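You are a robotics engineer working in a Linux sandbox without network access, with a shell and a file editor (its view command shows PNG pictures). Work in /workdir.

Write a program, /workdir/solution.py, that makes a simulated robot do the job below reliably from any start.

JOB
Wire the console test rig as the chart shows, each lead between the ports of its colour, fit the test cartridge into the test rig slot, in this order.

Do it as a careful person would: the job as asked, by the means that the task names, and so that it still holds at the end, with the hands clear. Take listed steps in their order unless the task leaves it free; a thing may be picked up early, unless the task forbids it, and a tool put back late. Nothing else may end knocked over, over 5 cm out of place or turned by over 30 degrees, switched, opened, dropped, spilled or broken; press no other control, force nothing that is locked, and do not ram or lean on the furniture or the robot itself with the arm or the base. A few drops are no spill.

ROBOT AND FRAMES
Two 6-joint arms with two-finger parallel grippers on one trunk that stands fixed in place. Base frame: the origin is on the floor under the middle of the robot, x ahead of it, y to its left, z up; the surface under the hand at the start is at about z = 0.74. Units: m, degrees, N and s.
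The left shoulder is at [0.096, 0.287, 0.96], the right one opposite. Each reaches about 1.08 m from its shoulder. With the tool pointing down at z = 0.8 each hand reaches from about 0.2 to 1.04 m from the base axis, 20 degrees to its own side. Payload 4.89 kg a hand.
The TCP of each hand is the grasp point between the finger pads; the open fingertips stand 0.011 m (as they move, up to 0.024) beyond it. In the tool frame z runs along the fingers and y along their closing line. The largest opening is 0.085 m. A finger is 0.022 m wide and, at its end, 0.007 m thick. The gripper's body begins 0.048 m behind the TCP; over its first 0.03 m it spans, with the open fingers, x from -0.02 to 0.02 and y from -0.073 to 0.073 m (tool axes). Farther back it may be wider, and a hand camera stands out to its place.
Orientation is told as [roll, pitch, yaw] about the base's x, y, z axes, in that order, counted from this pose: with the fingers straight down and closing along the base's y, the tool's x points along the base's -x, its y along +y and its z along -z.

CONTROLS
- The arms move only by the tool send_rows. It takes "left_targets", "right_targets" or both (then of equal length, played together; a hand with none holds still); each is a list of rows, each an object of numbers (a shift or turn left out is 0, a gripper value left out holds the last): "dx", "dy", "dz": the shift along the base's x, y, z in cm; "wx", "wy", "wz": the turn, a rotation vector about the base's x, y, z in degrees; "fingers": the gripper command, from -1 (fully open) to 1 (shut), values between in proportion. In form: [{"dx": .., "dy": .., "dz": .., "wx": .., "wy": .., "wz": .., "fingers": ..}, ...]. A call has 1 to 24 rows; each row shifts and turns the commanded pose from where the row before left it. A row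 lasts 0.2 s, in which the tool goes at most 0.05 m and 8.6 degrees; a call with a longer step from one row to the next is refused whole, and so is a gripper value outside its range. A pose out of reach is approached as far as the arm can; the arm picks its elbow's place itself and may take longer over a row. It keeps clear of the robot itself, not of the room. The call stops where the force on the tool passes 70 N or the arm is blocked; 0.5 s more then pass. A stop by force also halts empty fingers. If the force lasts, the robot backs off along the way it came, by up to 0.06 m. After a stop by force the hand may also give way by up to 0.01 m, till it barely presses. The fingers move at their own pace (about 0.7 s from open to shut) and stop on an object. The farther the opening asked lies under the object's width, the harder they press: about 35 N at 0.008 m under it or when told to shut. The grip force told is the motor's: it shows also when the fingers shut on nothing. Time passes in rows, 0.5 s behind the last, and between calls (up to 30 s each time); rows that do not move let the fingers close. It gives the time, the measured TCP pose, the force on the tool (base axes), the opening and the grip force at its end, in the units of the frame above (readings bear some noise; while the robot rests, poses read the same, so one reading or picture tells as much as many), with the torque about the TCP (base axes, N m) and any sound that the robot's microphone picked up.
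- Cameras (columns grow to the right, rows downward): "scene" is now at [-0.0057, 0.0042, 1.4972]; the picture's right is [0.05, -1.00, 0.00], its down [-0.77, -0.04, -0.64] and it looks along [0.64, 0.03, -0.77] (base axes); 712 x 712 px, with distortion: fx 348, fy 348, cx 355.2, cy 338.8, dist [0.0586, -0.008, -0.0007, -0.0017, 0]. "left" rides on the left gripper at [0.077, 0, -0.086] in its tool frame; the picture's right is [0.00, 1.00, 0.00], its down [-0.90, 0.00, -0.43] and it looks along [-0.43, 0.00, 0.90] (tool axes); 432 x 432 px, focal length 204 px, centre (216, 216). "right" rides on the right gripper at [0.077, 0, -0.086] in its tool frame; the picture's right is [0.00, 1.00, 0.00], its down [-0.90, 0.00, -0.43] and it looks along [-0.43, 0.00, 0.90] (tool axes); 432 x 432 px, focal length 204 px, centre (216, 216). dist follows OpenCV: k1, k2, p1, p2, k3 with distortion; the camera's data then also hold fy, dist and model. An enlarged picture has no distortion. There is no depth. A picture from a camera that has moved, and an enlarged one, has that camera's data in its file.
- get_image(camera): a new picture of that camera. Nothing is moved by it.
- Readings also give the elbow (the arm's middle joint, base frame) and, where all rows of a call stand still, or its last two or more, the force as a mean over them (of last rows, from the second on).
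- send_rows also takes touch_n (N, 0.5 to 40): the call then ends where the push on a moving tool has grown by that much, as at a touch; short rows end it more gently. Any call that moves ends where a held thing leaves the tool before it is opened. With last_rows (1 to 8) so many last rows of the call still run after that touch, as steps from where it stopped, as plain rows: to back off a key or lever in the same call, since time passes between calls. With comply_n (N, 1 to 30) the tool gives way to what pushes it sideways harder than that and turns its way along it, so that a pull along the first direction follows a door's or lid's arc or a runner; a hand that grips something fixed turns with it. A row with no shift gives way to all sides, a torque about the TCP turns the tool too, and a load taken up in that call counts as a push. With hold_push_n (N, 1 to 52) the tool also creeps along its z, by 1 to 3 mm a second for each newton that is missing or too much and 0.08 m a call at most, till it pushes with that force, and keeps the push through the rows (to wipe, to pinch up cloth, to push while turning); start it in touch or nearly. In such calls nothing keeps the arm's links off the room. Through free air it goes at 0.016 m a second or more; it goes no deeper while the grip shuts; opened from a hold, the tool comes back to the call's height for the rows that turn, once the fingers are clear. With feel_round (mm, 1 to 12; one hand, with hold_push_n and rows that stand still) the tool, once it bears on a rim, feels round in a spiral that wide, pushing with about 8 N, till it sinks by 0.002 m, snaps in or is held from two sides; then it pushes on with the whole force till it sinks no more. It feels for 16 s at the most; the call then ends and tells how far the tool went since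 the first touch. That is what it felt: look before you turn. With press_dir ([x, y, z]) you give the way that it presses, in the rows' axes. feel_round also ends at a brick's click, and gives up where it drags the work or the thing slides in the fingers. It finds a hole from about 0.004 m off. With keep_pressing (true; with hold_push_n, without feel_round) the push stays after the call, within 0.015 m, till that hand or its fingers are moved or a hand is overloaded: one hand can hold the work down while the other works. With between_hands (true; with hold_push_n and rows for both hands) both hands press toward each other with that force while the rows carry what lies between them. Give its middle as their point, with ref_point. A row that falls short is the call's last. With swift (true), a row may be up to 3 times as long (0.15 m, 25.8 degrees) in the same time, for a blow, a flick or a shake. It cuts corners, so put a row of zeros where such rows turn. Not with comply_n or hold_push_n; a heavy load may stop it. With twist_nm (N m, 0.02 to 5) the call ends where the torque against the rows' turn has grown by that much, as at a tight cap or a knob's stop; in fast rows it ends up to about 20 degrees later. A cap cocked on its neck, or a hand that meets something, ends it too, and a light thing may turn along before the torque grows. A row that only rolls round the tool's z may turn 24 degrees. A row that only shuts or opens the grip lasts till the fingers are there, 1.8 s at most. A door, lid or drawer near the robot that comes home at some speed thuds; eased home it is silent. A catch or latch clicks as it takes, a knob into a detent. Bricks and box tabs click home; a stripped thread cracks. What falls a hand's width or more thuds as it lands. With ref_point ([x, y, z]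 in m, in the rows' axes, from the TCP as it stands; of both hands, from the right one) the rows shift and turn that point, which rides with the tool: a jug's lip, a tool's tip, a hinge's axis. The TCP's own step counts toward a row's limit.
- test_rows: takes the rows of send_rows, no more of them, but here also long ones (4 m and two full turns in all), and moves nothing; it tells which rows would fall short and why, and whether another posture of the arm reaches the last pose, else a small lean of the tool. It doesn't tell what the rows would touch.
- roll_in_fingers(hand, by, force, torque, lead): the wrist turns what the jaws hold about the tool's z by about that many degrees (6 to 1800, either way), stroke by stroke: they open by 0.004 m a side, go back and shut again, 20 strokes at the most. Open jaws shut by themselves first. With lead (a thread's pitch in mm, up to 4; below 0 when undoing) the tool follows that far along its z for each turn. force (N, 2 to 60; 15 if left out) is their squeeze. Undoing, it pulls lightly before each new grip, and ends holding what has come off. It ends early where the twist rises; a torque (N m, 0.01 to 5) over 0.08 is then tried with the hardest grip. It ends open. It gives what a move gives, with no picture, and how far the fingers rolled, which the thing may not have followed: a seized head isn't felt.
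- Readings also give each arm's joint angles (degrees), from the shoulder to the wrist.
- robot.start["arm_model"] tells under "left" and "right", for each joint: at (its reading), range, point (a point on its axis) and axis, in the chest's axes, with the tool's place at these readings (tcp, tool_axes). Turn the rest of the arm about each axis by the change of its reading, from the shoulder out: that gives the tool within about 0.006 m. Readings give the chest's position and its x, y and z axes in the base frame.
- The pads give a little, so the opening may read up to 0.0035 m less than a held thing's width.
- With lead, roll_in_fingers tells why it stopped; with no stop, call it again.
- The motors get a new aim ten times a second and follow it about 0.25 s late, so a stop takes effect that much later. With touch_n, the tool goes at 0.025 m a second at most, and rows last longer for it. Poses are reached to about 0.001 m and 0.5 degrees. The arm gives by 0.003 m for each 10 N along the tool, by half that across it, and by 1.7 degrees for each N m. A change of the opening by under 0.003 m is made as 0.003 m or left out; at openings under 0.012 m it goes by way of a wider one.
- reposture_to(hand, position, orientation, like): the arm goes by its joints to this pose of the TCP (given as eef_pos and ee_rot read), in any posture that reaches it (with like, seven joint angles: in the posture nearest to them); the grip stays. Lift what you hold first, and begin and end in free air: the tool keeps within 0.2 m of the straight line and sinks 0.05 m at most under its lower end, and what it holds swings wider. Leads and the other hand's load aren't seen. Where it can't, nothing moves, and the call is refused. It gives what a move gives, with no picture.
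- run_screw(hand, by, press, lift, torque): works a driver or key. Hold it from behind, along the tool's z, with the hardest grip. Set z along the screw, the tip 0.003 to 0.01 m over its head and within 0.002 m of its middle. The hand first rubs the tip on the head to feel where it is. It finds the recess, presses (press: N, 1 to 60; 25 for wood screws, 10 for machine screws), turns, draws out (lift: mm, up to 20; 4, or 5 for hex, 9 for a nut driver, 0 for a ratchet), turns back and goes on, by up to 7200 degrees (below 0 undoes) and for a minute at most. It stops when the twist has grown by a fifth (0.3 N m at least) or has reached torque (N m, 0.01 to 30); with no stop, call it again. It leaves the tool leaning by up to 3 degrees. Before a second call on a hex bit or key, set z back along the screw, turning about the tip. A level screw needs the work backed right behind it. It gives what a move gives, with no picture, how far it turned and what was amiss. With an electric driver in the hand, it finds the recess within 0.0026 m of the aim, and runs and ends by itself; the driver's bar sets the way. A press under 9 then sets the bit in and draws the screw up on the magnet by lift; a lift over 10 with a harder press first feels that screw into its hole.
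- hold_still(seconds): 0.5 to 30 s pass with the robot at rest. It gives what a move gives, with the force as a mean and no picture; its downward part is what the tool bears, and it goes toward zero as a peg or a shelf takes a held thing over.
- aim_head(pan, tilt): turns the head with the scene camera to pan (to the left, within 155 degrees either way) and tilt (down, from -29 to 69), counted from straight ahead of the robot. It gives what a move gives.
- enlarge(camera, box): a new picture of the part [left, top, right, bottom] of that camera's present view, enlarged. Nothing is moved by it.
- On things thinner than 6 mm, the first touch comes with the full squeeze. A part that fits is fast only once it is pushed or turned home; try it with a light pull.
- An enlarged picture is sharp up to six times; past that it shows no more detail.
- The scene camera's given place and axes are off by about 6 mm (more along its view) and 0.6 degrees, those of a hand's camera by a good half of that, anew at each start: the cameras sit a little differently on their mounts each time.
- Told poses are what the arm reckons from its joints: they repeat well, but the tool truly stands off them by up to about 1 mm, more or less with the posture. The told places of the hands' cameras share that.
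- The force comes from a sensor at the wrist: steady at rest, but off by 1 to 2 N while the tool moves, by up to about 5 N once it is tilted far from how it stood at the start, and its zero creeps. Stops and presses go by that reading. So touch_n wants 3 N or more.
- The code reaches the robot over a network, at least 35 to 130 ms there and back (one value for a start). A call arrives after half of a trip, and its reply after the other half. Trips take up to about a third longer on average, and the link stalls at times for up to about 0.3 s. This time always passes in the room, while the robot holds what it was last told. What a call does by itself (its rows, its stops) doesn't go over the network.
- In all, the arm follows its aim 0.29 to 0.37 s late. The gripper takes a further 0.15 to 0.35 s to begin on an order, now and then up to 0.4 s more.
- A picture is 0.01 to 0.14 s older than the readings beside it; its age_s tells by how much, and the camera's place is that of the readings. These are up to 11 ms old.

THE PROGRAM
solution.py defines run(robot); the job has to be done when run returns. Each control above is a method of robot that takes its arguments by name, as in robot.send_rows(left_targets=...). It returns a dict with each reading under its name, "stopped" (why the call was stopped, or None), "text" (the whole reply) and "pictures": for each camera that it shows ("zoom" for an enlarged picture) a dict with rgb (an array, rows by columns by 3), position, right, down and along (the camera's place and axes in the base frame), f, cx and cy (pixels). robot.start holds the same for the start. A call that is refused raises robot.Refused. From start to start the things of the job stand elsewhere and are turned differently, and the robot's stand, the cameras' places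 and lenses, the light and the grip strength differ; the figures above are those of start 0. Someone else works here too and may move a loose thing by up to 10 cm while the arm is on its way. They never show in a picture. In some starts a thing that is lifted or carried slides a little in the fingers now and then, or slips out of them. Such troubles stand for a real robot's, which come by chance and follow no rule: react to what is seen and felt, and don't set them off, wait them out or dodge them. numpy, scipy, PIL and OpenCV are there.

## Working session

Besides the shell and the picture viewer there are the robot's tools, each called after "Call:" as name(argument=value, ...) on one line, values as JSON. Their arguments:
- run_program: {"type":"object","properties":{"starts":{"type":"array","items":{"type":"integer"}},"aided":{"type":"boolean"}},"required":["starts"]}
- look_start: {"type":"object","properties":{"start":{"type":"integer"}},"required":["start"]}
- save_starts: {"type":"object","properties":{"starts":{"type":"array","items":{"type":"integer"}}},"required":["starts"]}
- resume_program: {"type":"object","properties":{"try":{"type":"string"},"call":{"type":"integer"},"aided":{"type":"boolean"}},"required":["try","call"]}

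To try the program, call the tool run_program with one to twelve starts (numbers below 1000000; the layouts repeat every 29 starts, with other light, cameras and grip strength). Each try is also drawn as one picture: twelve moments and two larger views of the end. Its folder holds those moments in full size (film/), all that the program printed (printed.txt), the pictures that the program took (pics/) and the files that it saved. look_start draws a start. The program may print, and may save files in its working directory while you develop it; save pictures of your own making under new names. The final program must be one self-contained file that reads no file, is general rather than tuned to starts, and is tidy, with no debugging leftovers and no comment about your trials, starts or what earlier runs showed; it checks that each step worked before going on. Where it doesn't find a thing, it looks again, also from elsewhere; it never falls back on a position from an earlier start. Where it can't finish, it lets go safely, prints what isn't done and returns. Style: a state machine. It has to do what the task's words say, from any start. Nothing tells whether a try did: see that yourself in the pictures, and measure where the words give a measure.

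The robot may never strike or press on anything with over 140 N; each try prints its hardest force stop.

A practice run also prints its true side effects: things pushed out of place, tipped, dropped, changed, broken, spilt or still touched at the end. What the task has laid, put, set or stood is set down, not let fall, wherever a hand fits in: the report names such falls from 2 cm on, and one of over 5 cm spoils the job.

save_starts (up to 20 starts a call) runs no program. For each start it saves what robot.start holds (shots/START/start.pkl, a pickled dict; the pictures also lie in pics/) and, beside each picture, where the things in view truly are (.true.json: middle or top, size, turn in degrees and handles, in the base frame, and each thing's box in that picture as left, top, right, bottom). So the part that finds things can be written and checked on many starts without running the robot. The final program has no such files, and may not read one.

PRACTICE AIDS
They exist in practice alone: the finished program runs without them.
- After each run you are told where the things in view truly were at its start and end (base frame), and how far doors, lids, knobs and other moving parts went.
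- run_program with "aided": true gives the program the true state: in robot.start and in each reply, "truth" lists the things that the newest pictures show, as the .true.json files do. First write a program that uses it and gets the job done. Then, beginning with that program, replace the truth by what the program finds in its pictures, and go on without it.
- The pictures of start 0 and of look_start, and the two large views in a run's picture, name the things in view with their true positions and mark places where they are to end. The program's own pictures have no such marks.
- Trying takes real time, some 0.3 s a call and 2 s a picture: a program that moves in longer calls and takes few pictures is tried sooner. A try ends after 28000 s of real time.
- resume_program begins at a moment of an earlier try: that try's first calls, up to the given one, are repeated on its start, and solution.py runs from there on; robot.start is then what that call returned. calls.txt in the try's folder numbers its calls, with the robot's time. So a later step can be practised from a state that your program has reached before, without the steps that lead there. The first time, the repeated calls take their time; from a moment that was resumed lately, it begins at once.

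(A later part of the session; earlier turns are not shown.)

View /workdir/tmp/a.png

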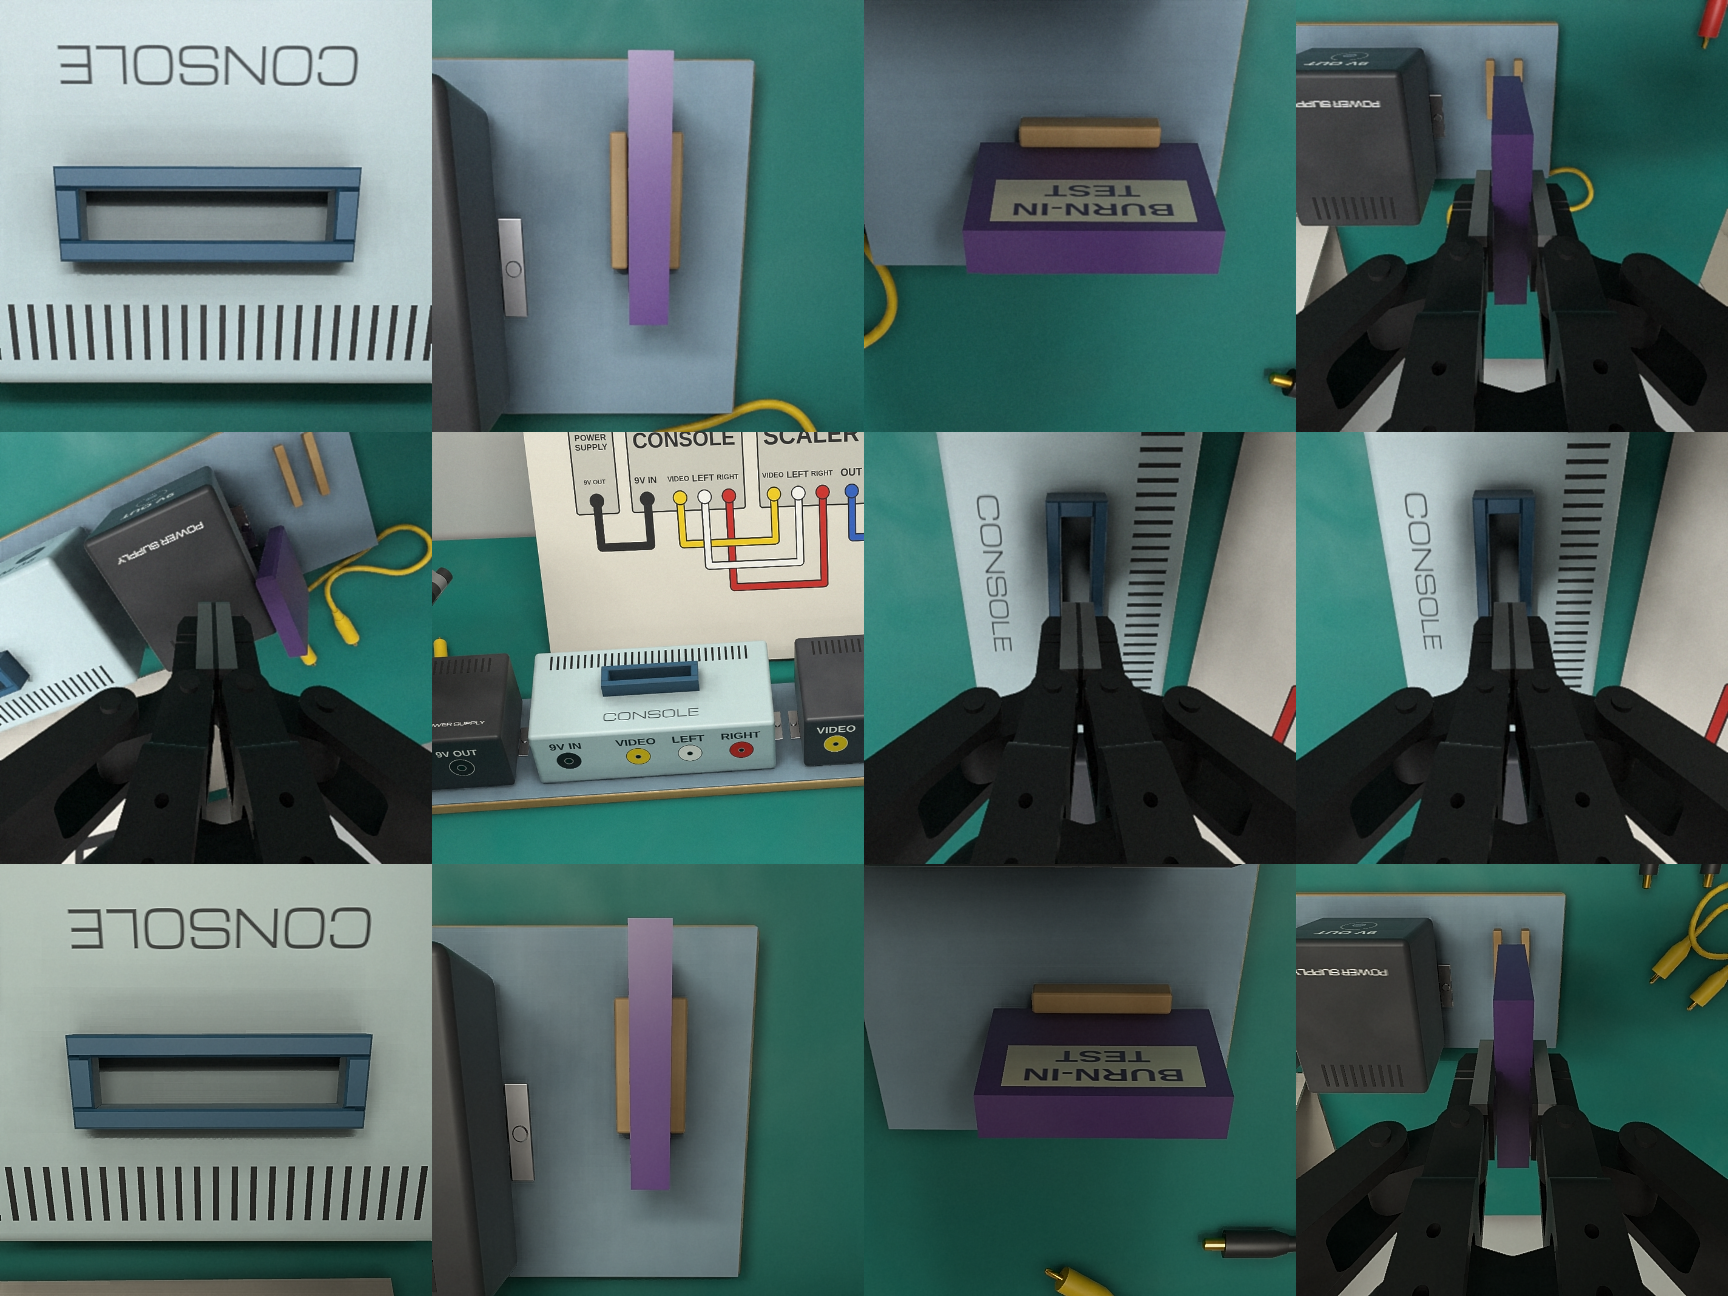

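```bash
cd /workdir; wc -l dev/*.py; cat dev/build.sh
```

```text
   50 dev/base.py
   19 dev/base2.py
   33 dev/colstat.py
   21 dev/e1.py
   29 dev/e2.py
   15 dev/e3.py
   41 dev/e4.py
   33 dev/e5.py
   34 dev/e6.py
   17 dev/mont.py
  171 dev/p1_head.py
   29 dev/p2_colour.py
   77 dev/p3_rig.py
  199 dev/p4_plug.py
  202 dev/p5_hand.py
  443 dev/p6_job.py
   21 dev/prog.py
   24 dev/rec.py
   17 dev/sum1.py
   23 dev/t1.py
    8 dev/t2.py
   12 dev/t3.py
   30 dev/t4.py
   72 dev/tail.py
   26 dev/util.py
   49 dev/x1.py
   36 dev/x2.py
 1731 total
#!/bin/bash
# build.sh [final | extra tail files]
cd /workdir
if [ "$1" = final ]; then cat dev/p[0-9]*_*.py | grep -v '^ *LOG(' > solution.py
else cat dev/p[0-9]*_*.py dev/tail.py "$@" > solution.py; fi
python3 -m py_compile solution.py && wc -l solution.py
```

```bash
cd /workdir; cat dev/p1_head.py dev/p2_colour.py dev/p3_rig.py
```

```text
"""Wire the console test rig, then fit the test cartridge.

The program is a state machine (class Job). It finds the rig by its coloured ports,
calibrates each hand's camera on them, plugs in the five leads one plug at a time,
inspects the wiring and fits the cartridge with its label to the front.

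Unless a name says otherwise, places are in the rig frame: x runs into the rig from
the plane of its ports, y along the row of ports to the left, z up from the floor.
Lengths are in metres, angles in degrees, forces in newtons.
"""
from dataclasses import dataclass
from functools import cached_property
from itertools import combinations

import cv2
import numpy as np
from scipy import ndimage
from scipy.optimize import least_squares, minimize
from scipy.spatial.transform import Rotation

# ------------------------------------------------------------------ the rig and its parts

BENCH_Z = 0.740
BOARD_Z = 0.754
PORT_Z = 0.784
PORT_RADIUS = 0.0105
# The two ports (left, right) that the chart joins with the lead of each colour.
PORTS = {
    "yellow": (0.1466, -0.0267),
    "white": (0.1016, -0.0717),
    "red": (0.0564, -0.1168),
    "black": (0.2985, 0.2066),
    "blue": (-0.1707, -0.2839),
}
PIN_LENGTH = {"yellow": 0.009, "white": 0.009, "red": 0.009, "black": 0.010, "blue": 0.014}
BODY_LENGTH = {"yellow": 0.0365, "white": 0.0372, "red": 0.0361, "black": 0.0346, "blue": 0.0366}
PLUG_LENGTH = 0.036
PLUG_RADIUS = 0.006
# A plug's radius (second row) at distances behind its front face (first row).
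PLUG_PROFILE = ((0.0, 0.020, 0.027, 0.0271, 0.036), (0.006, 0.006, 0.0045, 0.004, 0.0032))
LYING_Z = BENCH_Z + PLUG_RADIUS
GRIP_BEHIND = 0.015        # the fingers' middle stands this far behind a plug's front face
RIM_POINTS = 10
# Boxes as (lowest corner, highest corner).
BOARD = ((-0.015, -0.431, BENCH_Z), (0.113, 0.435, BOARD_Z))
SUPPLY = ((0.0, 0.260, BOARD_Z), (0.100, 0.336, 0.820))
CONSOLE = ((0.0, 0.030, BOARD_Z), (0.115, 0.233, 0.816))
SCALER = ((0.0, -0.200, BOARD_Z), (0.115, 0.000, 0.816))
MONITOR = ((0.0, -0.390, BOARD_Z), (0.100, -0.225, 0.888))
COLLAR = ((0.044, 0.089, 0.816), (0.068, 0.173, 0.830))
CHART = ((0.190, -0.210, BENCH_Z), (0.300, 0.210, 1.010))
HOLDER = ((-0.003, 0.380, BOARD_Z), (0.075, 0.404, 0.817))      # with the cartridge in it
RIG = (BOARD, SUPPLY, CONSOLE, SCALER, MONITOR, COLLAR, HOLDER, CHART)

# ------------------------------------------------------------------ the robot

MAX_OPENING = 0.085
FINGERTIP = 0.024          # how far the nearly shut fingertips stand beyond the TCP
FINGER_WIDTH = 0.022
FINGER_THICKNESS = 0.007
# The nearly shut gripper, its camera and the wrist, as boxes in the tool frame.
TOOL = (((-0.011, -0.022, -0.016), (0.011, 0.022, FINGERTIP)),
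        ((-0.020, -0.045, -0.045), (0.020, 0.045, -0.016)),
        ((-0.020, -0.068, -0.095), (0.020, 0.068, -0.045)),
        ((-0.055, -0.045, -0.160), (0.040, 0.045, -0.080)),
        ((0.060, -0.022, -0.120), (0.101, 0.022, -0.082)),
        ((-0.060, -0.060, -0.300), (0.060, 0.060, -0.160)))
ROW_TIME = 0.2
TRAVEL_Z = 0.94            # at this height the gripper passes over the rig
POINTING_DOWN = np.diag([-1.0, 1.0, -1.0])
X, Y, Z = np.eye(3)


# ------------------------------------------------------------------ geometry

def turn(yaw=0.0, pitch=0.0):
    """The rotation that raises the x axis by pitch, then swings it left by yaw."""
    return Rotation.from_euler("yz", [-pitch, yaw], degrees=True).as_matrix()


def tool_axes(yaw, pitch):
    """The axes of a tool whose fingers lean forward from straight down by pitch."""
    return turn(yaw, pitch) @ POINTING_DOWN


def wrap(angle):
    return (angle + 180.0) % 360.0 - 180.0


def unit(vector):
    return vector / np.linalg.norm(vector)


def point(x, y, z):
    return np.array([x, y, z], float)


def port_at(y):
    return point(0.0, y, PORT_Z)


def box_points(box, count=2):
    """A lattice of places that fills a box; its corners if the count is two."""
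    return np.stack(np.meshgrid(*np.linspace(*box, count).T), axis=-1).reshape(-1, 3)


class Frame:
    """Where the rig frame lies in the base frame."""

    def __init__(self, origin=(0.0, 0.0, 0.0), yaw=0.0):
        self.origin, self.yaw, self.axes = np.array(origin, float), yaw, turn(yaw)

    def to_base(self, places):
        return self.origin + places @ self.axes.T

    def to_rig(self, places):
        return (places - self.origin) @ self.axes

    def then(self, other):
        """The frame that lies at `other` within this one."""
        return Frame(self.to_base(other.origin), self.yaw + other.yaw)


class View:
    """An undistorted picture with its camera's place.

    `mount` (shift and rotation vector, in the camera's axes) corrects the told place.
    """

    def __init__(self, picture, frame, mount=np.zeros(6)):
        told = np.column_stack([picture[k] for k in ("right", "down", "along")])
        self.picture = picture
        self.rgb = picture["rgb"]
        self.f = picture["f"]
        self.centre = np.array([picture["cx"], picture["cy"]]) - 0.5
        self.position = frame.to_rig(picture["position"] + told @ mount[:3])
        self.axes = frame.axes.T @ told @ Rotation.from_rotvec(mount[3:]).as_matrix()

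    @cached_property
    def colours(self):
        return colour_maps(self.rgb)

    def project(self, places):
        local = (np.asarray(places) - self.position) @ self.axes
        return self.centre + self.f * local[..., :2] / np.maximum(local[..., 2:], 1e-3)

    def ray(self, pixel):
        return unit(self.axes @ np.append((pixel - self.centre) / self.f, 1.0))

    def at_height(self, pixel, z):
        ray = self.ray(pixel)
        return self.position + ray * (z - self.position[2]) / ray[2]

    def shows(self, places, border=0):
        pixels = self.project(places)
        return np.all((pixels >= border) & (pixels <= len(self.rgb) - 1 - border), axis=-1)

    def sample(self, image, places):
        """The values of `image` (laid out like the picture) at a 2-D grid of places."""
        pixels = self.project(places).astype(np.float32)
        return cv2.remap(image, pixels[..., 0], pixels[..., 1], cv2.INTER_LINEAR)

    def covered_by(self, boxes):
        """A mask of the pixels that the boxes cover."""
        mask = np.zeros(self.rgb.shape[:2], np.uint8)
        for box in boxes:
            pixels = np.clip(self.project(box_points(box)), -1e5, 1e5).round().astype(np.int32)
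            cv2.fillConvexPoly(mask, cv2.convexHull(pixels), 1)
        return mask.astype(bool)



# ------------------------------------------------------------------ colours

def ramp(values, zero, one):
    return np.clip((values - zero) / (one - zero), 0.0, 1.0)


def colour_maps(rgb):
    """How much each pixel is of each colour, from 0 to 1. Gold counts as yellow."""
    red, green, blue = cv2.GaussianBlur(rgb.astype(np.float32), (0, 0), 0.7).transpose(2, 0, 1)
    total = red + green + blue + 10
    greenish, bluish = (green - red) / total, (blue - green) / total
    is_red = ramp(greenish, -0.10, -0.22)
    is_blue, is_yellow = ramp(bluish, 0.09, 0.17), ramp(bluish, -0.09, -0.17)
    plain = (1 - is_blue) * (1 - is_yellow)

    # The green bench, white and black are told apart by comparison with the bench nearby.
    weight = plain * ramp(greenish, 0.10, 0.16)

    def against_bench(values, usual):
        return values * cv2.blur(weight + 1e-3, (81, 81)) / cv2.blur(weight * values + 1e-3 * usual, (81, 81))

    is_green = ramp(against_bench(greenish, 0.24) + against_bench(green - red, 50.0), 0.75, 1.25)
    is_light = ramp(against_bench(green, 90.0), 0.95, 1.25)
    grey = plain * (1 - is_green) * (1 - is_red)
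    return {"bench": plain * is_green, "grey": grey, "white": grey * is_light, "black": grey * (1 - is_light),
            "red": plain * is_red, "yellow": is_yellow * (1 - is_red),
            "blue": is_blue * ramp(greenish, -0.03, 0.04), "purple": is_blue * ramp(greenish, -0.01, -0.07)}

# ------------------------------------------------------------------ finding the rig

def find_rig(view):
    """The rig's frame within the view's frame, from its coloured ports, or None."""
    matches = []
    for colour in ("yellow", "red", "blue"):
        _, _, stats, centres = cv2.connectedComponentsWithStats((view.colours[colour] > 0.5).astype(np.uint8))
        for (_, _, _, _, area), centre in zip(stats[1:], centres[1:]):
            if view.ray(centre)[2] > -0.1:
                continue
            place = view.at_height(centre, PORT_Z)
            full = np.pi * (view.f * PORT_RADIUS / np.linalg.norm(place - view.position)) ** 2
            if 0.2 * full < area < 2.0 * full:
                matches += [(y, place[:2]) for y in PORTS[colour]]
    ys = np.array([y for y, _ in matches])
    places = np.array([place for _, place in matches])
    best, most = None, 3
    for i, j in combinations(range(len(ys)), 2):
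        if abs(ys[i] - ys[j]) < 0.08:
            continue
        row = (places[i] - places[j]) / (ys[i] - ys[j])
        if abs(np.linalg.norm(row) - 1) > 0.08 or row[1] < 0.7:
            continue
        agree = np.linalg.norm(places[i] + np.outer(ys - ys[i], row) - places, axis=1) < 0.008
        if len(set(ys[agree])) > most:
            best, most = agree, len(set(ys[agree]))
    if best is None:
        return None
    row, origin = np.polyfit(ys[best], places[best], 1)
    return Frame((*origin, 0.0), np.degrees(np.arctan2(-row[0], row[1])))


def find_port(view, y):
    """The pixel at the middle of a port, found by its point symmetry, or None."""
    step, half = 0.00025, 90
    across, up = np.meshgrid(*[np.arange(-half, half + 1) * step] * 2)
    grid = port_at(y) + across[..., None] * Y + up[..., None] * Z
    if not view.shows(port_at(y) + 0.014 * np.array([Y, -Y, Z, -Z])).all():
        return None
    patch = cv2.GaussianBlur(view.sample(view.rgb, grid).astype(np.float32), (0, 0), 1.5)
    disc = np.hypot(*np.mgrid[-48:49, -48:49]) <= 48

    def asymmetry(shift):
        part = cv2.getRectSubPix(patch, disc.shape, (half + shift[0], half + shift[1]))
        spread = part[disc].var(axis=0).sum() + 1.0
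        return ((part - part[::-1, ::-1])[disc] ** 2).sum(axis=1).mean() / (2 * spread)

    start = np.array(min(((i, j) for i in range(-32, 33, 4) for j in range(-32, 33, 4)), key=asymmetry), float)
    found = minimize(asymmetry, start, method="Nelder-Mead",
                     options={"xatol": 0.05, "initial_simplex": start + [[0, 0], [2, 0], [0, 2]]})
    if found.fun > 0.12:
        return None
    return view.project(port_at(y) + step * (found.x[0] * Y + found.x[1] * Z))


def adjust(frame, sightings):
    """The rig frame and camera mount that best explain (picture, port y, pixel) sightings.

    Also gives each sighting's miss at the port.
    """
    def solved(values):
        return frame.then(Frame(values[:3], np.degrees(values[3]))), values[4:]

    def misses(values):
        result = []
        for picture, y, pixel in sightings:
            view = View(picture, *solved(values))
            distance = np.linalg.norm(port_at(y) - view.position)
            result.append((view.project(port_at(y)) - pixel) * distance / view.f)
        return np.array(result)

    spread = np.array([0.05, 0.05, 0.001, 0.05] + [0.003] * 3 + [0.006] * 3)
    fit = least_squares(lambda v: np.r_[misses(v).ravel() / 0.0003, v / spread],
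                        np.zeros(10), loss="soft_l1", x_scale=0.001)
    return *solved(fit.x), np.linalg.norm(misses(fit.x), axis=1)
```

```bash
cd /workdir; cat dev/p4_plug.py
```

```text
# ------------------------------------------------------------------ finding plugs

SURE = 0.75                # the score from which a match is taken for a plug


@dataclass
class Plug:
    """A plug's pose: the middle of its body's front face and the way its pin points."""
    front: np.ndarray
    yaw: float
    pitch: float = 0.0
    score: float = 0.0     # how well it matched when it was found

    @property
    def axis(self):
        return turn(self.yaw, self.pitch)[:, 0]

    def at(self, ahead):
        """The place on the axis that lies so far ahead of the front face."""
        return self.front + np.multiply.outer(ahead, self.axis)

    def moved(self, ahead=0.0, left=0.0, up=0.0, yaw=0.0, pitch=0.0):
        """The plug shifted along its own axes and turned about the place where it is gripped."""
        middle = self.at(-GRIP_BEHIND) + turn(self.yaw, self.pitch) @ (ahead, left, up)
        yaw, pitch = self.yaw + yaw, self.pitch + pitch
        return Plug(middle + GRIP_BEHIND * turn(yaw, pitch)[:, 0], yaw, pitch, self.score)

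    def resting(self):
        """The plug raised or lowered so that it rests on the bench."""
        behind, radius = np.array(PLUG_PROFILE)
        lowest = (self.at(-behind)[:, 2] - radius * np.cos(np.radians(self.pitch))).min()
        return Plug(self.front + (BENCH_Z - lowest) * Z, self.yaw, self.pitch, self.score)

    def outline(self, eye):
        """Places on the body's outline as seen from the eye, and the way out at each.

        The first RIM_POINTS of them lie on the rim of the front face.
        """
        axis, sight = self.axis, unit(self.front - eye)
        side = unit(np.cross(axis, sight))
        ahead, radial = np.cross(sight, side), np.cross(side, axis)
        slant = radial @ ahead
        angle = np.arccos(np.linspace(-0.8, 0.8, RIM_POINTS))[:, None]
        rim = self.front + PLUG_RADIUS * (np.cos(angle) * side + np.sin(angle) * radial * np.sign(slant))
        rim_out = np.cos(angle) * abs(slant) * side + np.sin(angle) * ahead
        behind = np.linspace(0.001, PLUG_LENGTH - 0.001, 24)
        across = np.outer(np.interp(behind, *PLUG_PROFILE), side)
        return (np.vstack([rim, self.at(-behind) + across, self.at(-behind) - across]),
                np.vstack([rim_out / np.linalg.norm(rim_out, axis=1, keepdims=True), [side] * 24, [-side] * 24]))


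def find_edges(view, colour, plug, reach):
    """Where the colour ends within `reach` of the plug's outline.

    Gives which outline points have such an edge, and for these its pixel and the way
    out in metres per pixel.
    """
    places, outward = plug.outline(view.position)
    offsets = np.linspace(-reach, reach, 25)
    profiles = view.sample(view.colours[colour], places[:, None] + offsets[:, None] * outward[:, None])
    found = (profiles[:, :3].mean(axis=1) > 0.6) & (profiles[:, -3:].mean(axis=1) < 0.35)
    edges = places + outward * reach * (2 * profiles.mean(axis=1, keepdims=True) - 1)
    pixels = view.project(edges)
    steps = (view.project(edges + 0.001 * outward) - pixels) / 0.001
    return found, pixels[found], (steps / (steps ** 2).sum(axis=1, keepdims=True))[found]


def fit_plug(guess, colour, views, leeway, reaches=(0.003, 0.002, 0.0015)):
    """Fit a plug's outline to views; `leeway` bounds softly how far Plug.moved may take it.

    Gives the plug and the shares of its rim and of its sides that the last view bears out.
    """
    leeway = np.r_[leeway, [0.0003] * len(views)]
    values = np.zeros(len(leeway))

    def misses(values, sightings):
        plug, result = guess.moved(*(values * leeway)[:5]), []
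        for view, swell, (found, pixels, ways) in zip(views, (values * leeway)[5:], sightings):
            places = plug.outline(view.position)[0][found]
            result.append(((pixels - view.project(places)) * ways).sum(axis=1) - swell)
        return result

    def errors(values, sightings):
        edge_errors = np.concatenate(misses(values, sightings)) / 0.0004
        return np.r_[edge_errors / (1 + edge_errors ** 2) ** 0.25, values]

    for reach in reaches:
        sightings = [find_edges(view, colour, guess.moved(*(values * leeway)[:5]), reach) for view in views]
        values = least_squares(errors, values, args=(sightings,), max_nfev=8).x
    borne_out = sightings[-1][0].copy()
    borne_out[borne_out] = abs(misses(values, sightings)[-1]) < 0.0008
    return guess.moved(*(values * leeway)[:5]), borne_out[:RIM_POINTS].mean(), borne_out[RIM_POINTS:].mean()


def fit_ends(guess, colour, view, resting=False):
    """Shift a plug along its axis and pitch it, so that its body ends where a view shows it to.

    The view is from above and behind, where the length that shows depends much on the pitch.
    """
    step, marked = 0.0002, np.array([0.0025, 0.004])       # half widths that mark the tail and the front
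    ahead, left = np.arange(-275, 110) * step, np.arange(-25, 26) * step
    image = view.colours["grey" if colour in ("white", "black") else colour]
    strip = view.sample(image, guess.at(ahead)[:, None] + np.outer(left, turn(guess.yaw)[:, 1]))
    middle = np.searchsorted(ahead, -PLUG_LENGTH / 2)
    excess = strip.sum(axis=1) * step / 2 - np.where(ahead < ahead[middle], *marked)
    totals = np.cumsum(np.clip(excess, -0.0004, 0.0004))
    ends = view.project(guess.at(ahead[[totals[:middle].argmin(), middle + totals[middle:].argmax()]]))
    heights = np.sqrt(np.array([0.003, PLUG_RADIUS]) ** 2 - marked ** 2)
    marks = np.array([(-BODY_LENGTH[colour], 0.0, -heights[0]), (0.0, 0.0, heights[1])])

    def placed(values):
        plug = guess.moved(ahead=values[0] / 1000, pitch=values[1])
        return plug.resting() if resting else plug

    def misses(values):
        plug = placed(values)
        return (view.project(plug.front + marks @ turn(plug.yaw, plug.pitch).T) - ends).ravel()

    return placed(least_squares(misses, np.zeros(2), bounds=((-25, -30), (25, 20))).x)


def disc(diameter):
    return cv2.getStructuringElement(cv2.MORPH_ELLIPSE, (diameter, diameter))


class Plan:
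    """A view of the bench round a place, redrawn from above with one cell to the millimetre."""

    def __init__(self, view, place, half=200):
        steps = np.arange(-half, half + 1) * 0.001
        self.view = view
        self.places = point(place[0], place[1], LYING_Z) + steps[:, None, None] * X + steps[None, :, None] * Y
        self.seen = view.sample((~view.covered_by(RIG)).astype(np.float32), self.places) > 0.99
        self.colours = {name: view.sample(image, self.places) * self.seen
                        for name, image in view.colours.items()}
        other = (self.colours["bench"] < 0.5).astype(np.uint8)
        wide = cv2.morphologyEx(other, cv2.MORPH_OPEN, disc(31))
        self.clutter = (cv2.morphologyEx(other, cv2.MORPH_OPEN, disc(3)) > wide) & self.seen

    def likeness(self, colour, cells, yaw):
        """How well a plug matches that has the middle of its thick part at each cell."""
        ahead, left = np.mgrid[-42:24:2, -10:11:2].reshape(2, -1) * 0.001
        beyond = abs(left) - np.interp(-ahead, *PLUG_PROFILE)
        alongside = (ahead < 0) & (ahead > -PLUG_LENGTH)
        tip = PIN_LENGTH[colour]
        parts = ((colour, 1.0, alongside & (beyond < -0.0005)),
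                 (colour, -0.6, alongside & (beyond > 0.0015) & (beyond < 0.005)),
                 (colour, -0.4, (ahead > 0.003) & (ahead < 0.007) & (abs(left) > 0.003) & (beyond < 0.001)),
                 (colour, -0.2, (ahead > tip + 0.003) & (beyond < -0.001)),
                 ("yellow", 0.2, (ahead > 0.003) & (ahead < tip) & (left == 0)))
        offsets = np.column_stack([ahead + 0.01, left]) @ turn(yaw)[:2, :2].T * 1000
        score = 0.0
        for name, weight, part in parts:
            at = np.clip(cells[:, None] + offsets[part].round().astype(int), 0, len(self.places) - 1)
            score += weight * self.colours[name][at[..., 0], at[..., 1]].mean(axis=1)
        return score

    def plugs(self, colour):
        """The plugs of a colour that lie on the bench, the clearest first."""
        cells = np.argwhere(cv2.erode(self.pieces(colour), disc(7)))
        if not len(cells):
            return []
        yaws = np.arange(-180.0, 180.0, 6.0)
        scores = np.array([self.likeness(colour, cells, yaw) for yaw in yaws])
        plugs = []
        while scores.max() > 0.75 and len(plugs) < 3:
            best_yaw, best_cell = np.unravel_index(scores.argmax(), scores.shape)
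            guess = Plug(self.places[tuple(cells[best_cell])], yaws[best_yaw], 0.0, scores.max()).moved(ahead=0.01)
            plug, rim, sides = fit_plug(guess, colour, [self.view], (0.003, 0.002, 0.0001, 6.0, 0.1))
            LOG('cand', colour, scores.max(), rim, sides, plug)
            plug.score = (guess.score + sides + min(2 * rim, 1.0)) / 3
            plugs.append(plug)
            ahead, left, _ = ((self.places[tuple(cells.T)] - guess.front) @ turn(guess.yaw)).T
            scores[:, (abs(ahead + 0.012) < 0.025) & (abs(left) < 0.008)] = 0
        return sorted(plugs, key=lambda plug: -plug.score)

    def pieces(self, colour):
        """The cells of a colour's lead, without the fringes of other things."""
        mask = ((self.colours[colour] > 0.5) & self.clutter).astype(np.uint8)
        return cv2.morphologyEx(mask, cv2.MORPH_OPEN, disc(3))

    def lead_across(self, colour):
        """The colour of a lead that lies across this one and cuts it in two, or None."""
        count, labels, stats, _ = cv2.connectedComponentsWithStats(self.pieces(colour))
        near_pieces = np.zeros(labels.shape, np.uint8)
        for piece in range(1, count):
            if stats[piece, cv2.CC_STAT_AREA] > 100:
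                near_pieces += cv2.dilate((labels == piece).astype(np.uint8), disc(15))
        amounts = {other: self.pieces(other)[near_pieces > 1].sum() for other in PORTS if other != colour}
        other = max(amounts, key=amounts.get)
        return other if amounts[other] > 8 else None

    def room_beside(self, plug):
        """How far from a plug's axis the bench is clear where the fingers are to stand."""
        ahead, left, _ = ((self.places[self.clutter] - plug.at(-GRIP_BEHIND)) @ turn(plug.yaw)).T
        beside = (abs(ahead) < FINGER_WIDTH / 2 + 0.001) & (abs(left) > PLUG_RADIUS + 0.003)
        return np.sort(np.r_[abs(left[beside]), [0.03] * 5])[4]
```

```bash
cd /workdir; cat dev/p5_hand.py; cat dev/tail.py
```

```text
# ------------------------------------------------------------------ the hands

@dataclass
class Pose:
    """A pose of the TCP."""
    position: np.ndarray
    yaw: float = 0.0
    pitch: float = 0.0

    @property
    def axes(self):
        return tool_axes(self.yaw, self.pitch)

    def shifted(self, shift):
        return Pose(self.position + shift, self.yaw, self.pitch)

    def at_least(self, z):
        return self.shifted(max(z - self.position[2], 0.0) * Z)

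    def carries(self, places):
        """Where places given in the tool frame lie."""
        return self.position + places @ self.axes.T

    def clearance(self):
        """How far the tool stands from the rig."""
        places = self.carries(np.vstack([box_points(box, 7) for box in TOOL]))
        return min(np.linalg.norm(places - np.clip(places, *box), axis=1).min() for box in RIG)


def pose_with(tool_place, place, yaw, pitch):
    """The pose that brings a place in the tool frame to `place`."""
    return Pose(place - tool_axes(yaw, pitch) @ tool_place, yaw, pitch)


class Hand:
    """One arm with its gripper and camera, and the rig frame as this arm measures it."""

    def __init__(self, robot, name):
        self.robot, self.name = robot, name
        self.side = 1 if name == "left" else -1
        self.reply = robot.start
        self.frame, self.mount = Frame(), np.zeros(6)
        self.aim = position, axes = self.measured()
        camera = View(robot.start["pictures"][name], self.frame)
        self.size, self.focal, self.centre = len(camera.rgb), camera.f, camera.centre + 0.5
        self.eye, self.eye_axes = (camera.position - position) @ axes, axes.T @ camera.axes

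    # ---- readings

    def read(self, key):
        return np.array(self.reply[f"{self.name}_{key}"])

    def measured(self):
        """The TCP's measured position and axes."""
        axes = Rotation.from_euler("xyz", self.read("ee_rot"), degrees=True).as_matrix()
        return self.frame.to_rig(self.read("eef_pos")), self.frame.axes.T @ axes @ POINTING_DOWN

    def as_pose(self, position, axes):
        """A pose whose yaw is counted as far round as the wrist is turned."""
        yaw = np.degrees(np.arctan2(-axes[0, 1], axes[1, 1]))
        pitch = np.degrees(np.arctan2((turn(yaw).T @ axes)[0, 2], -axes[2, 2]))
        joints = self.read("joint angles")
        wrist = self.side * (joints[6] - joints[0]) - self.frame.yaw
        return Pose(position, wrist + wrap(yaw - wrist), pitch)

    @property
    def pose(self):
        """The commanded pose, which rows count from."""
        return self.as_pose(*self.aim)

    @property
    def actual(self):
        return self.as_pose(*self.measured())

    @property
    def width(self):
        return float(self.read("gripper_width"))

    def heard(self, sound):
        return sound in self.reply["text"].partition("heard:")[2]

    def set_frame(self, frame):
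        position, axes = self.aim
        self.aim = frame.to_rig(self.frame.to_base(position)), frame.axes.T @ self.frame.axes @ axes
        self.frame = frame

    # ---- reach

    def bearing(self, pose):
        """The heading of the arm's plane (base frame), and how far out and up the wrist is in it."""
        wrist = self.frame.to_base(pose.carries(-0.242 * Z)) - point(0.06, 0.42 * self.side, 0.96)
        out = np.sqrt(max(wrist[0] ** 2 + wrist[1] ** 2 - 0.133 ** 2, 1e-6))
        heading = np.arctan2(wrist[1], wrist[0]) + self.side * np.arctan2(0.133, out)
        return np.degrees(heading), out, wrist[2]

    def reaches(self, pose):
        heading, out, up = self.bearing(pose)
        plane = turn(heading)
        link = unit(np.cross(self.frame.axes @ pose.axes[:, 2], plane[:, 1])) @ plane
        return np.hypot(out - 0.1 * link[0], up - 0.1 * link[2]) < 0.802

    def within_wrist_range(self, pose):
        """The pose, with its yaw turned by whole turns into the wrist's range."""
        middle = self.bearing(pose)[0] - self.frame.yaw
        return Pose(pose.position, middle + wrap(pose.yaw - middle), pose.pitch)

    def leaning(self, tool_place, place, yaw, least_pitch):
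        """The most upright pose in reach that brings a place in the tool frame to `place`."""
        poses = [pose_with(tool_place, place, yaw, pitch) for pitch in np.arange(least_pitch, 56.0, 5.0)]
        return next(filter(self.reaches, poses), poses[-1])

    # ---- moving

    def send(self, rows, **options):
        for first in range(0, len(rows), 24):
            self.reply = self.robot.send_rows(**{f"{self.name}_targets": rows[first:first + 24]}, **options)
            if self.reply["stopped"]:
                return False
        return True

    def path(self, poses, speed, smoothing):
        """Poses, one to a row, along straight lines through the given ones."""
        corners = [np.r_[pose.position, pose.yaw, pose.pitch] for pose in (self.pose, *poses)]
        steps = [corners[0]] * (smoothing - 1)
        for start, end in zip(corners, corners[1:]):
            count = max(np.linalg.norm((end - start)[:3]) / (speed * ROW_TIME),
                        np.linalg.norm((end - start)[3:]) / 8.0, 1.0)
            steps += list(np.linspace(start, end, int(np.ceil(count)) + 1)[1:])
        steps += [corners[-1]] * (smoothing - 1)
        means = np.lib.stride_tricks.sliding_window_view(steps, smoothing, axis=0).mean(axis=-1)
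        return [Pose(mean[:3], *mean[3:]) for mean in means]

    def move(self, *poses, speed=0.22, smoothing=1, opening=None, **options):
        """Go through the poses. False if the call was stopped or fell short.

        A smoothing of several rows starts and ends gently and rounds the corners.
        """
        position, axes = start = self.aim
        rows = []
        for pose in self.path(poses, speed, smoothing):
            shift = self.frame.axes @ (pose.position - position) * 100
            spin = self.frame.axes @ Rotation.from_matrix(pose.axes @ axes.T).as_rotvec(degrees=True)
            rows.append(dict(zip(("dx", "dy", "dz", "wx", "wy", "wz"), map(float, np.r_[shift, spin]))))
            position, axes = pose.position, pose.axes
        if opening is not None:
            rows[0]["fingers"] = self.fingers(opening)
        finished = self.send(rows, **options)
        reached, reached_axes = self.measured()
        astray = np.degrees(Rotation.from_matrix(reached_axes @ axes.T).magnitude()) > 3
        LOG('move', self.name, finished, self.reply['stopped'], reached - position, np.degrees(Rotation.from_matrix(reached_axes @ axes.T).magnitude()), poses[-1], options)
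        if finished and not astray and np.linalg.norm(reached - position) < 0.008:
            self.aim = position, axes
            return True
        if "touch_n" in options and not astray:
            line = unit(position - start[0])
            self.aim = start[0] + line * ((reached - start[0]) @ line), axes
        else:
            self.aim = reached, reached_axes
        return False

    def shift(self, shift, **options):
        return self.move(self.pose.shifted(shift), **options)

    def settle(self):
        """Let the arm come to rest, and count further rows from where it then is."""
        self.send([{"dx": 0.0}])
        LOG('settle', self.measured()[0] - self.aim[0], Rotation.from_matrix(self.measured()[1] @ self.aim[1].T).as_rotvec(degrees=True))
        self.aim = self.measured()

    def travel(self, pose, *then, **options):
        """Go to a pose by way of the free air over the rig."""
        here = self.pose
        rise = [here.at_least(TRAVEL_Z)] if here.position[2] < TRAVEL_Z - 0.01 else []
        over = [pose.at_least(TRAVEL_Z)] if pose.position[2] < TRAVEL_Z - 0.01 else []
        return self.move(*filter(self.reaches, rise + over), pose, *then, **options)

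    def park(self):
        self.travel(Pose(self.frame.to_rig(point(0.42, 0.55 * self.side, 1.12)), -self.frame.yaw))

    @staticmethod
    def fingers(opening):
        return float(np.clip(1 - 2 * opening / MAX_OPENING, -1, 1))

    def grip(self, opening):
        self.send([{"fingers": self.fingers(opening)}])

    # ---- seeing

    def look(self, place, size):
        """An enlarged view, `size` pixels of the camera's picture wide, round a place."""
        position, axes = self.aim
        local = ((place - position) @ axes - self.eye) @ self.eye_axes - self.mount[:3]
        middle = np.clip(self.centre + self.focal * local[:2] / local[2], size / 2, self.size - size / 2)
        box = [float(v) for v in np.r_[middle - size / 2, middle + size / 2]]
        picture = self.robot.enlarge(camera=self.name, box=box)["pictures"]["zoom"]
        return View(picture, self.frame, self.mount)

    def viewpoint(self, place, distance, yaw=0.0, least_pitch=0.0):
        """A pose from which the camera sees a place clear of the fingers."""
        return self.leaning(self.eye + distance * Z, place, yaw, least_pitch)



# ======== dev logging
import pickle, traceback
RECORD = []
TRUTH = [None]
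np.set_printoptions(precision=4, suppress=True, linewidth=200)
class Spy:
    def __init__(s, robot): s._r = robot; s.start = robot.start; s.Refused = robot.Refused; s.n = 0; s.t = 0; s.texts = []
    def __getattr__(s, name):
        f = getattr(s._r, name)
        def call(**kw):
            r = f(**kw); s.n += 1; s.t = r.get('time_s', s.t)
            if r.get('truth') and r.get('pictures'): TRUTH[0] = r['truth']
            if 'heard' in r['text']: note('heard', r['text'].partition('heard:')[2].strip().split('\n')[0][:40])
            if r.get('stopped') and 'as was asked' not in r['stopped']: note('STOP', r['stopped'][:200])
            s.texts.append((s.n, name, r['text']))
            return r
        return call
SPY = [None]; JOB = [None]; LINES = []
def note(*a):
    LINES.append(f'{SPY[0].n:3d} {SPY[0].t:5.1f} ' + ' '.join(str(x) for x in a))
def mm(v): return str((np.asarray(v) * 1000).round(1))
def true_plugs(hand, colour):
    out = []
    for t in TRUTH[0] or []:
        if 'plug' in t['name']:
            p = Plug(hand.frame.to_rig(np.array(t['centre'])), wrap(t['yaw'] + 90 - hand.frame.yaw), t['tilt'] - 90)
            for q in (p, Plug(p.front, wrap(p.yaw + 180), p.pitch)):
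                out.append(Plug(q.at((0.036 - PIN_LENGTH[colour]) / 2), q.yaw, q.pitch))
    return out
def versus(plug):
    j = JOB[0]; T = true_plugs(j.hand, j.lead.colour)
    if not T: return ''
    t = min(T, key=lambda t: np.linalg.norm(t.front - plug.front))
    return f'err{mm((plug.front - t.front) @ turn(plug.yaw))} dyaw {wrap(plug.yaw - t.yaw):.1f} dpitch {plug.pitch - t.pitch:.1f} (true {t.pitch})'
def P(p): return f'({p.front[0]:.3f},{p.front[1]:.3f},{p.front[2]:.4f} y{p.yaw:.0f} p{p.pitch:.1f} s{p.score:.2f})'
def slim(v): return dict(position=v.picture['position'], frame=(JOB[0].hand.frame.origin, JOB[0].hand.frame.yaw), mount=JOB[0].hand.mount)
def PP(p): return (p.front.copy(), p.yaw, p.pitch)
def LOG(kind, *a):
    j = JOB[0]
    if kind == 'state':
        JOB[0] = j = a[1]; note('==', a[0], j.lead.colour if j.lead else '', j.hand.name if j.hand else '')
    elif kind == 'move':
        if (not a[1] and 'touch_n' not in a[6]) or (a[1] and np.linalg.norm(a[3]) > 0.003): note('MOVE', a[0], a[1], mm(a[3]), round(a[4], 1), a[5])
    elif kind == 'settle': note('settle', mm(a[0]), a[1].round(1))
    elif kind == 'calib': note('calib', a[0], a[1].origin, round(a[1].yaw, 2), mm(a[2]), len(a[3]), mm([np.median(a[3]), a[3].max()]))
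    elif kind == 'spot': note('spot', a[0], a[1])
    elif kind == 'found':
        note('found', [P(p) + f' room {a[1].room_beside(p) * 1000:.0f}' for p in a[0]], a[1].lead_across(j.lead.colour))
        RECORD.append(dict(kind=kind, colour=j.lead.colour, view=slim(a[1].view), plugs=[PP(p) for p in a[0]], truth=[PP(p) for p in true_plugs(j.hand, j.lead.colour)], middle=a[1].places[200, 200]))
    elif kind == 'close':
        note('close', P(a[1]), round(a[2], 2), round(a[3], 2), versus(a[1]))
        RECORD.append(dict(kind=kind, colour=j.lead.colour, view=slim(a[4]), over=slim(j.overview), guess=PP(a[0]), truth=[PP(p) for p in true_plugs(j.hand, j.lead.colour)]))
    elif kind == 'gripped': note('gripped', versus(a[0]), f'room {a[1] * 1000:.0f} off', mm(a[2]), 'w', a[3], 'hold', mm(a[4].front), round(a[4].level, 1))
    elif kind == 'inhand':
        note('inhand moved', mm((a[1].front - a[0].front) @ turn(a[0].yaw)), f'p {a[1].pitch - a[0].pitch:.1f} ({a[1].pitch:.1f})', round(a[2], 2), round(a[3], 2), versus(a[1]), 'w', j.hand.width, 'port', j.port, j.trail)
        RECORD.append(dict(kind=kind, colour=j.lead.colour, view=slim(a[4]), guess=PP(a[0]), truth=[PP(p) for p in true_plugs(j.hand, j.lead.colour)]))
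    elif kind == 'port': note('port', None if a[0] is None else mm(a[0]))
    elif kind == 'pushed': note('pushed', a[0], mm(a[1]), a[2])
    elif kind in ('cand', 'hang'): pass
    else: note(kind, *a)
def run(robot):
    SPY[0] = Spy(robot)
    try:
        globals().get('Trial', Job)(SPY[0]).run()
    except Exception:
        traceback.print_exc(); LINES.append(traceback.format_exc())
    finally:
        open('log.txt', 'w').write('\n'.join(LINES) + '\n'); pickle.dump((RECORD, SPY[0].texts), open('out.pkl', 'wb'))
        states = [l.split()[3] for l in LINES if ' == ' in l]
        print({s: states.count(s) for s in ('survey', 'find_plug', 'take_plug', 'push_plug', 'put_down', 'recover', 'unplug')})
```

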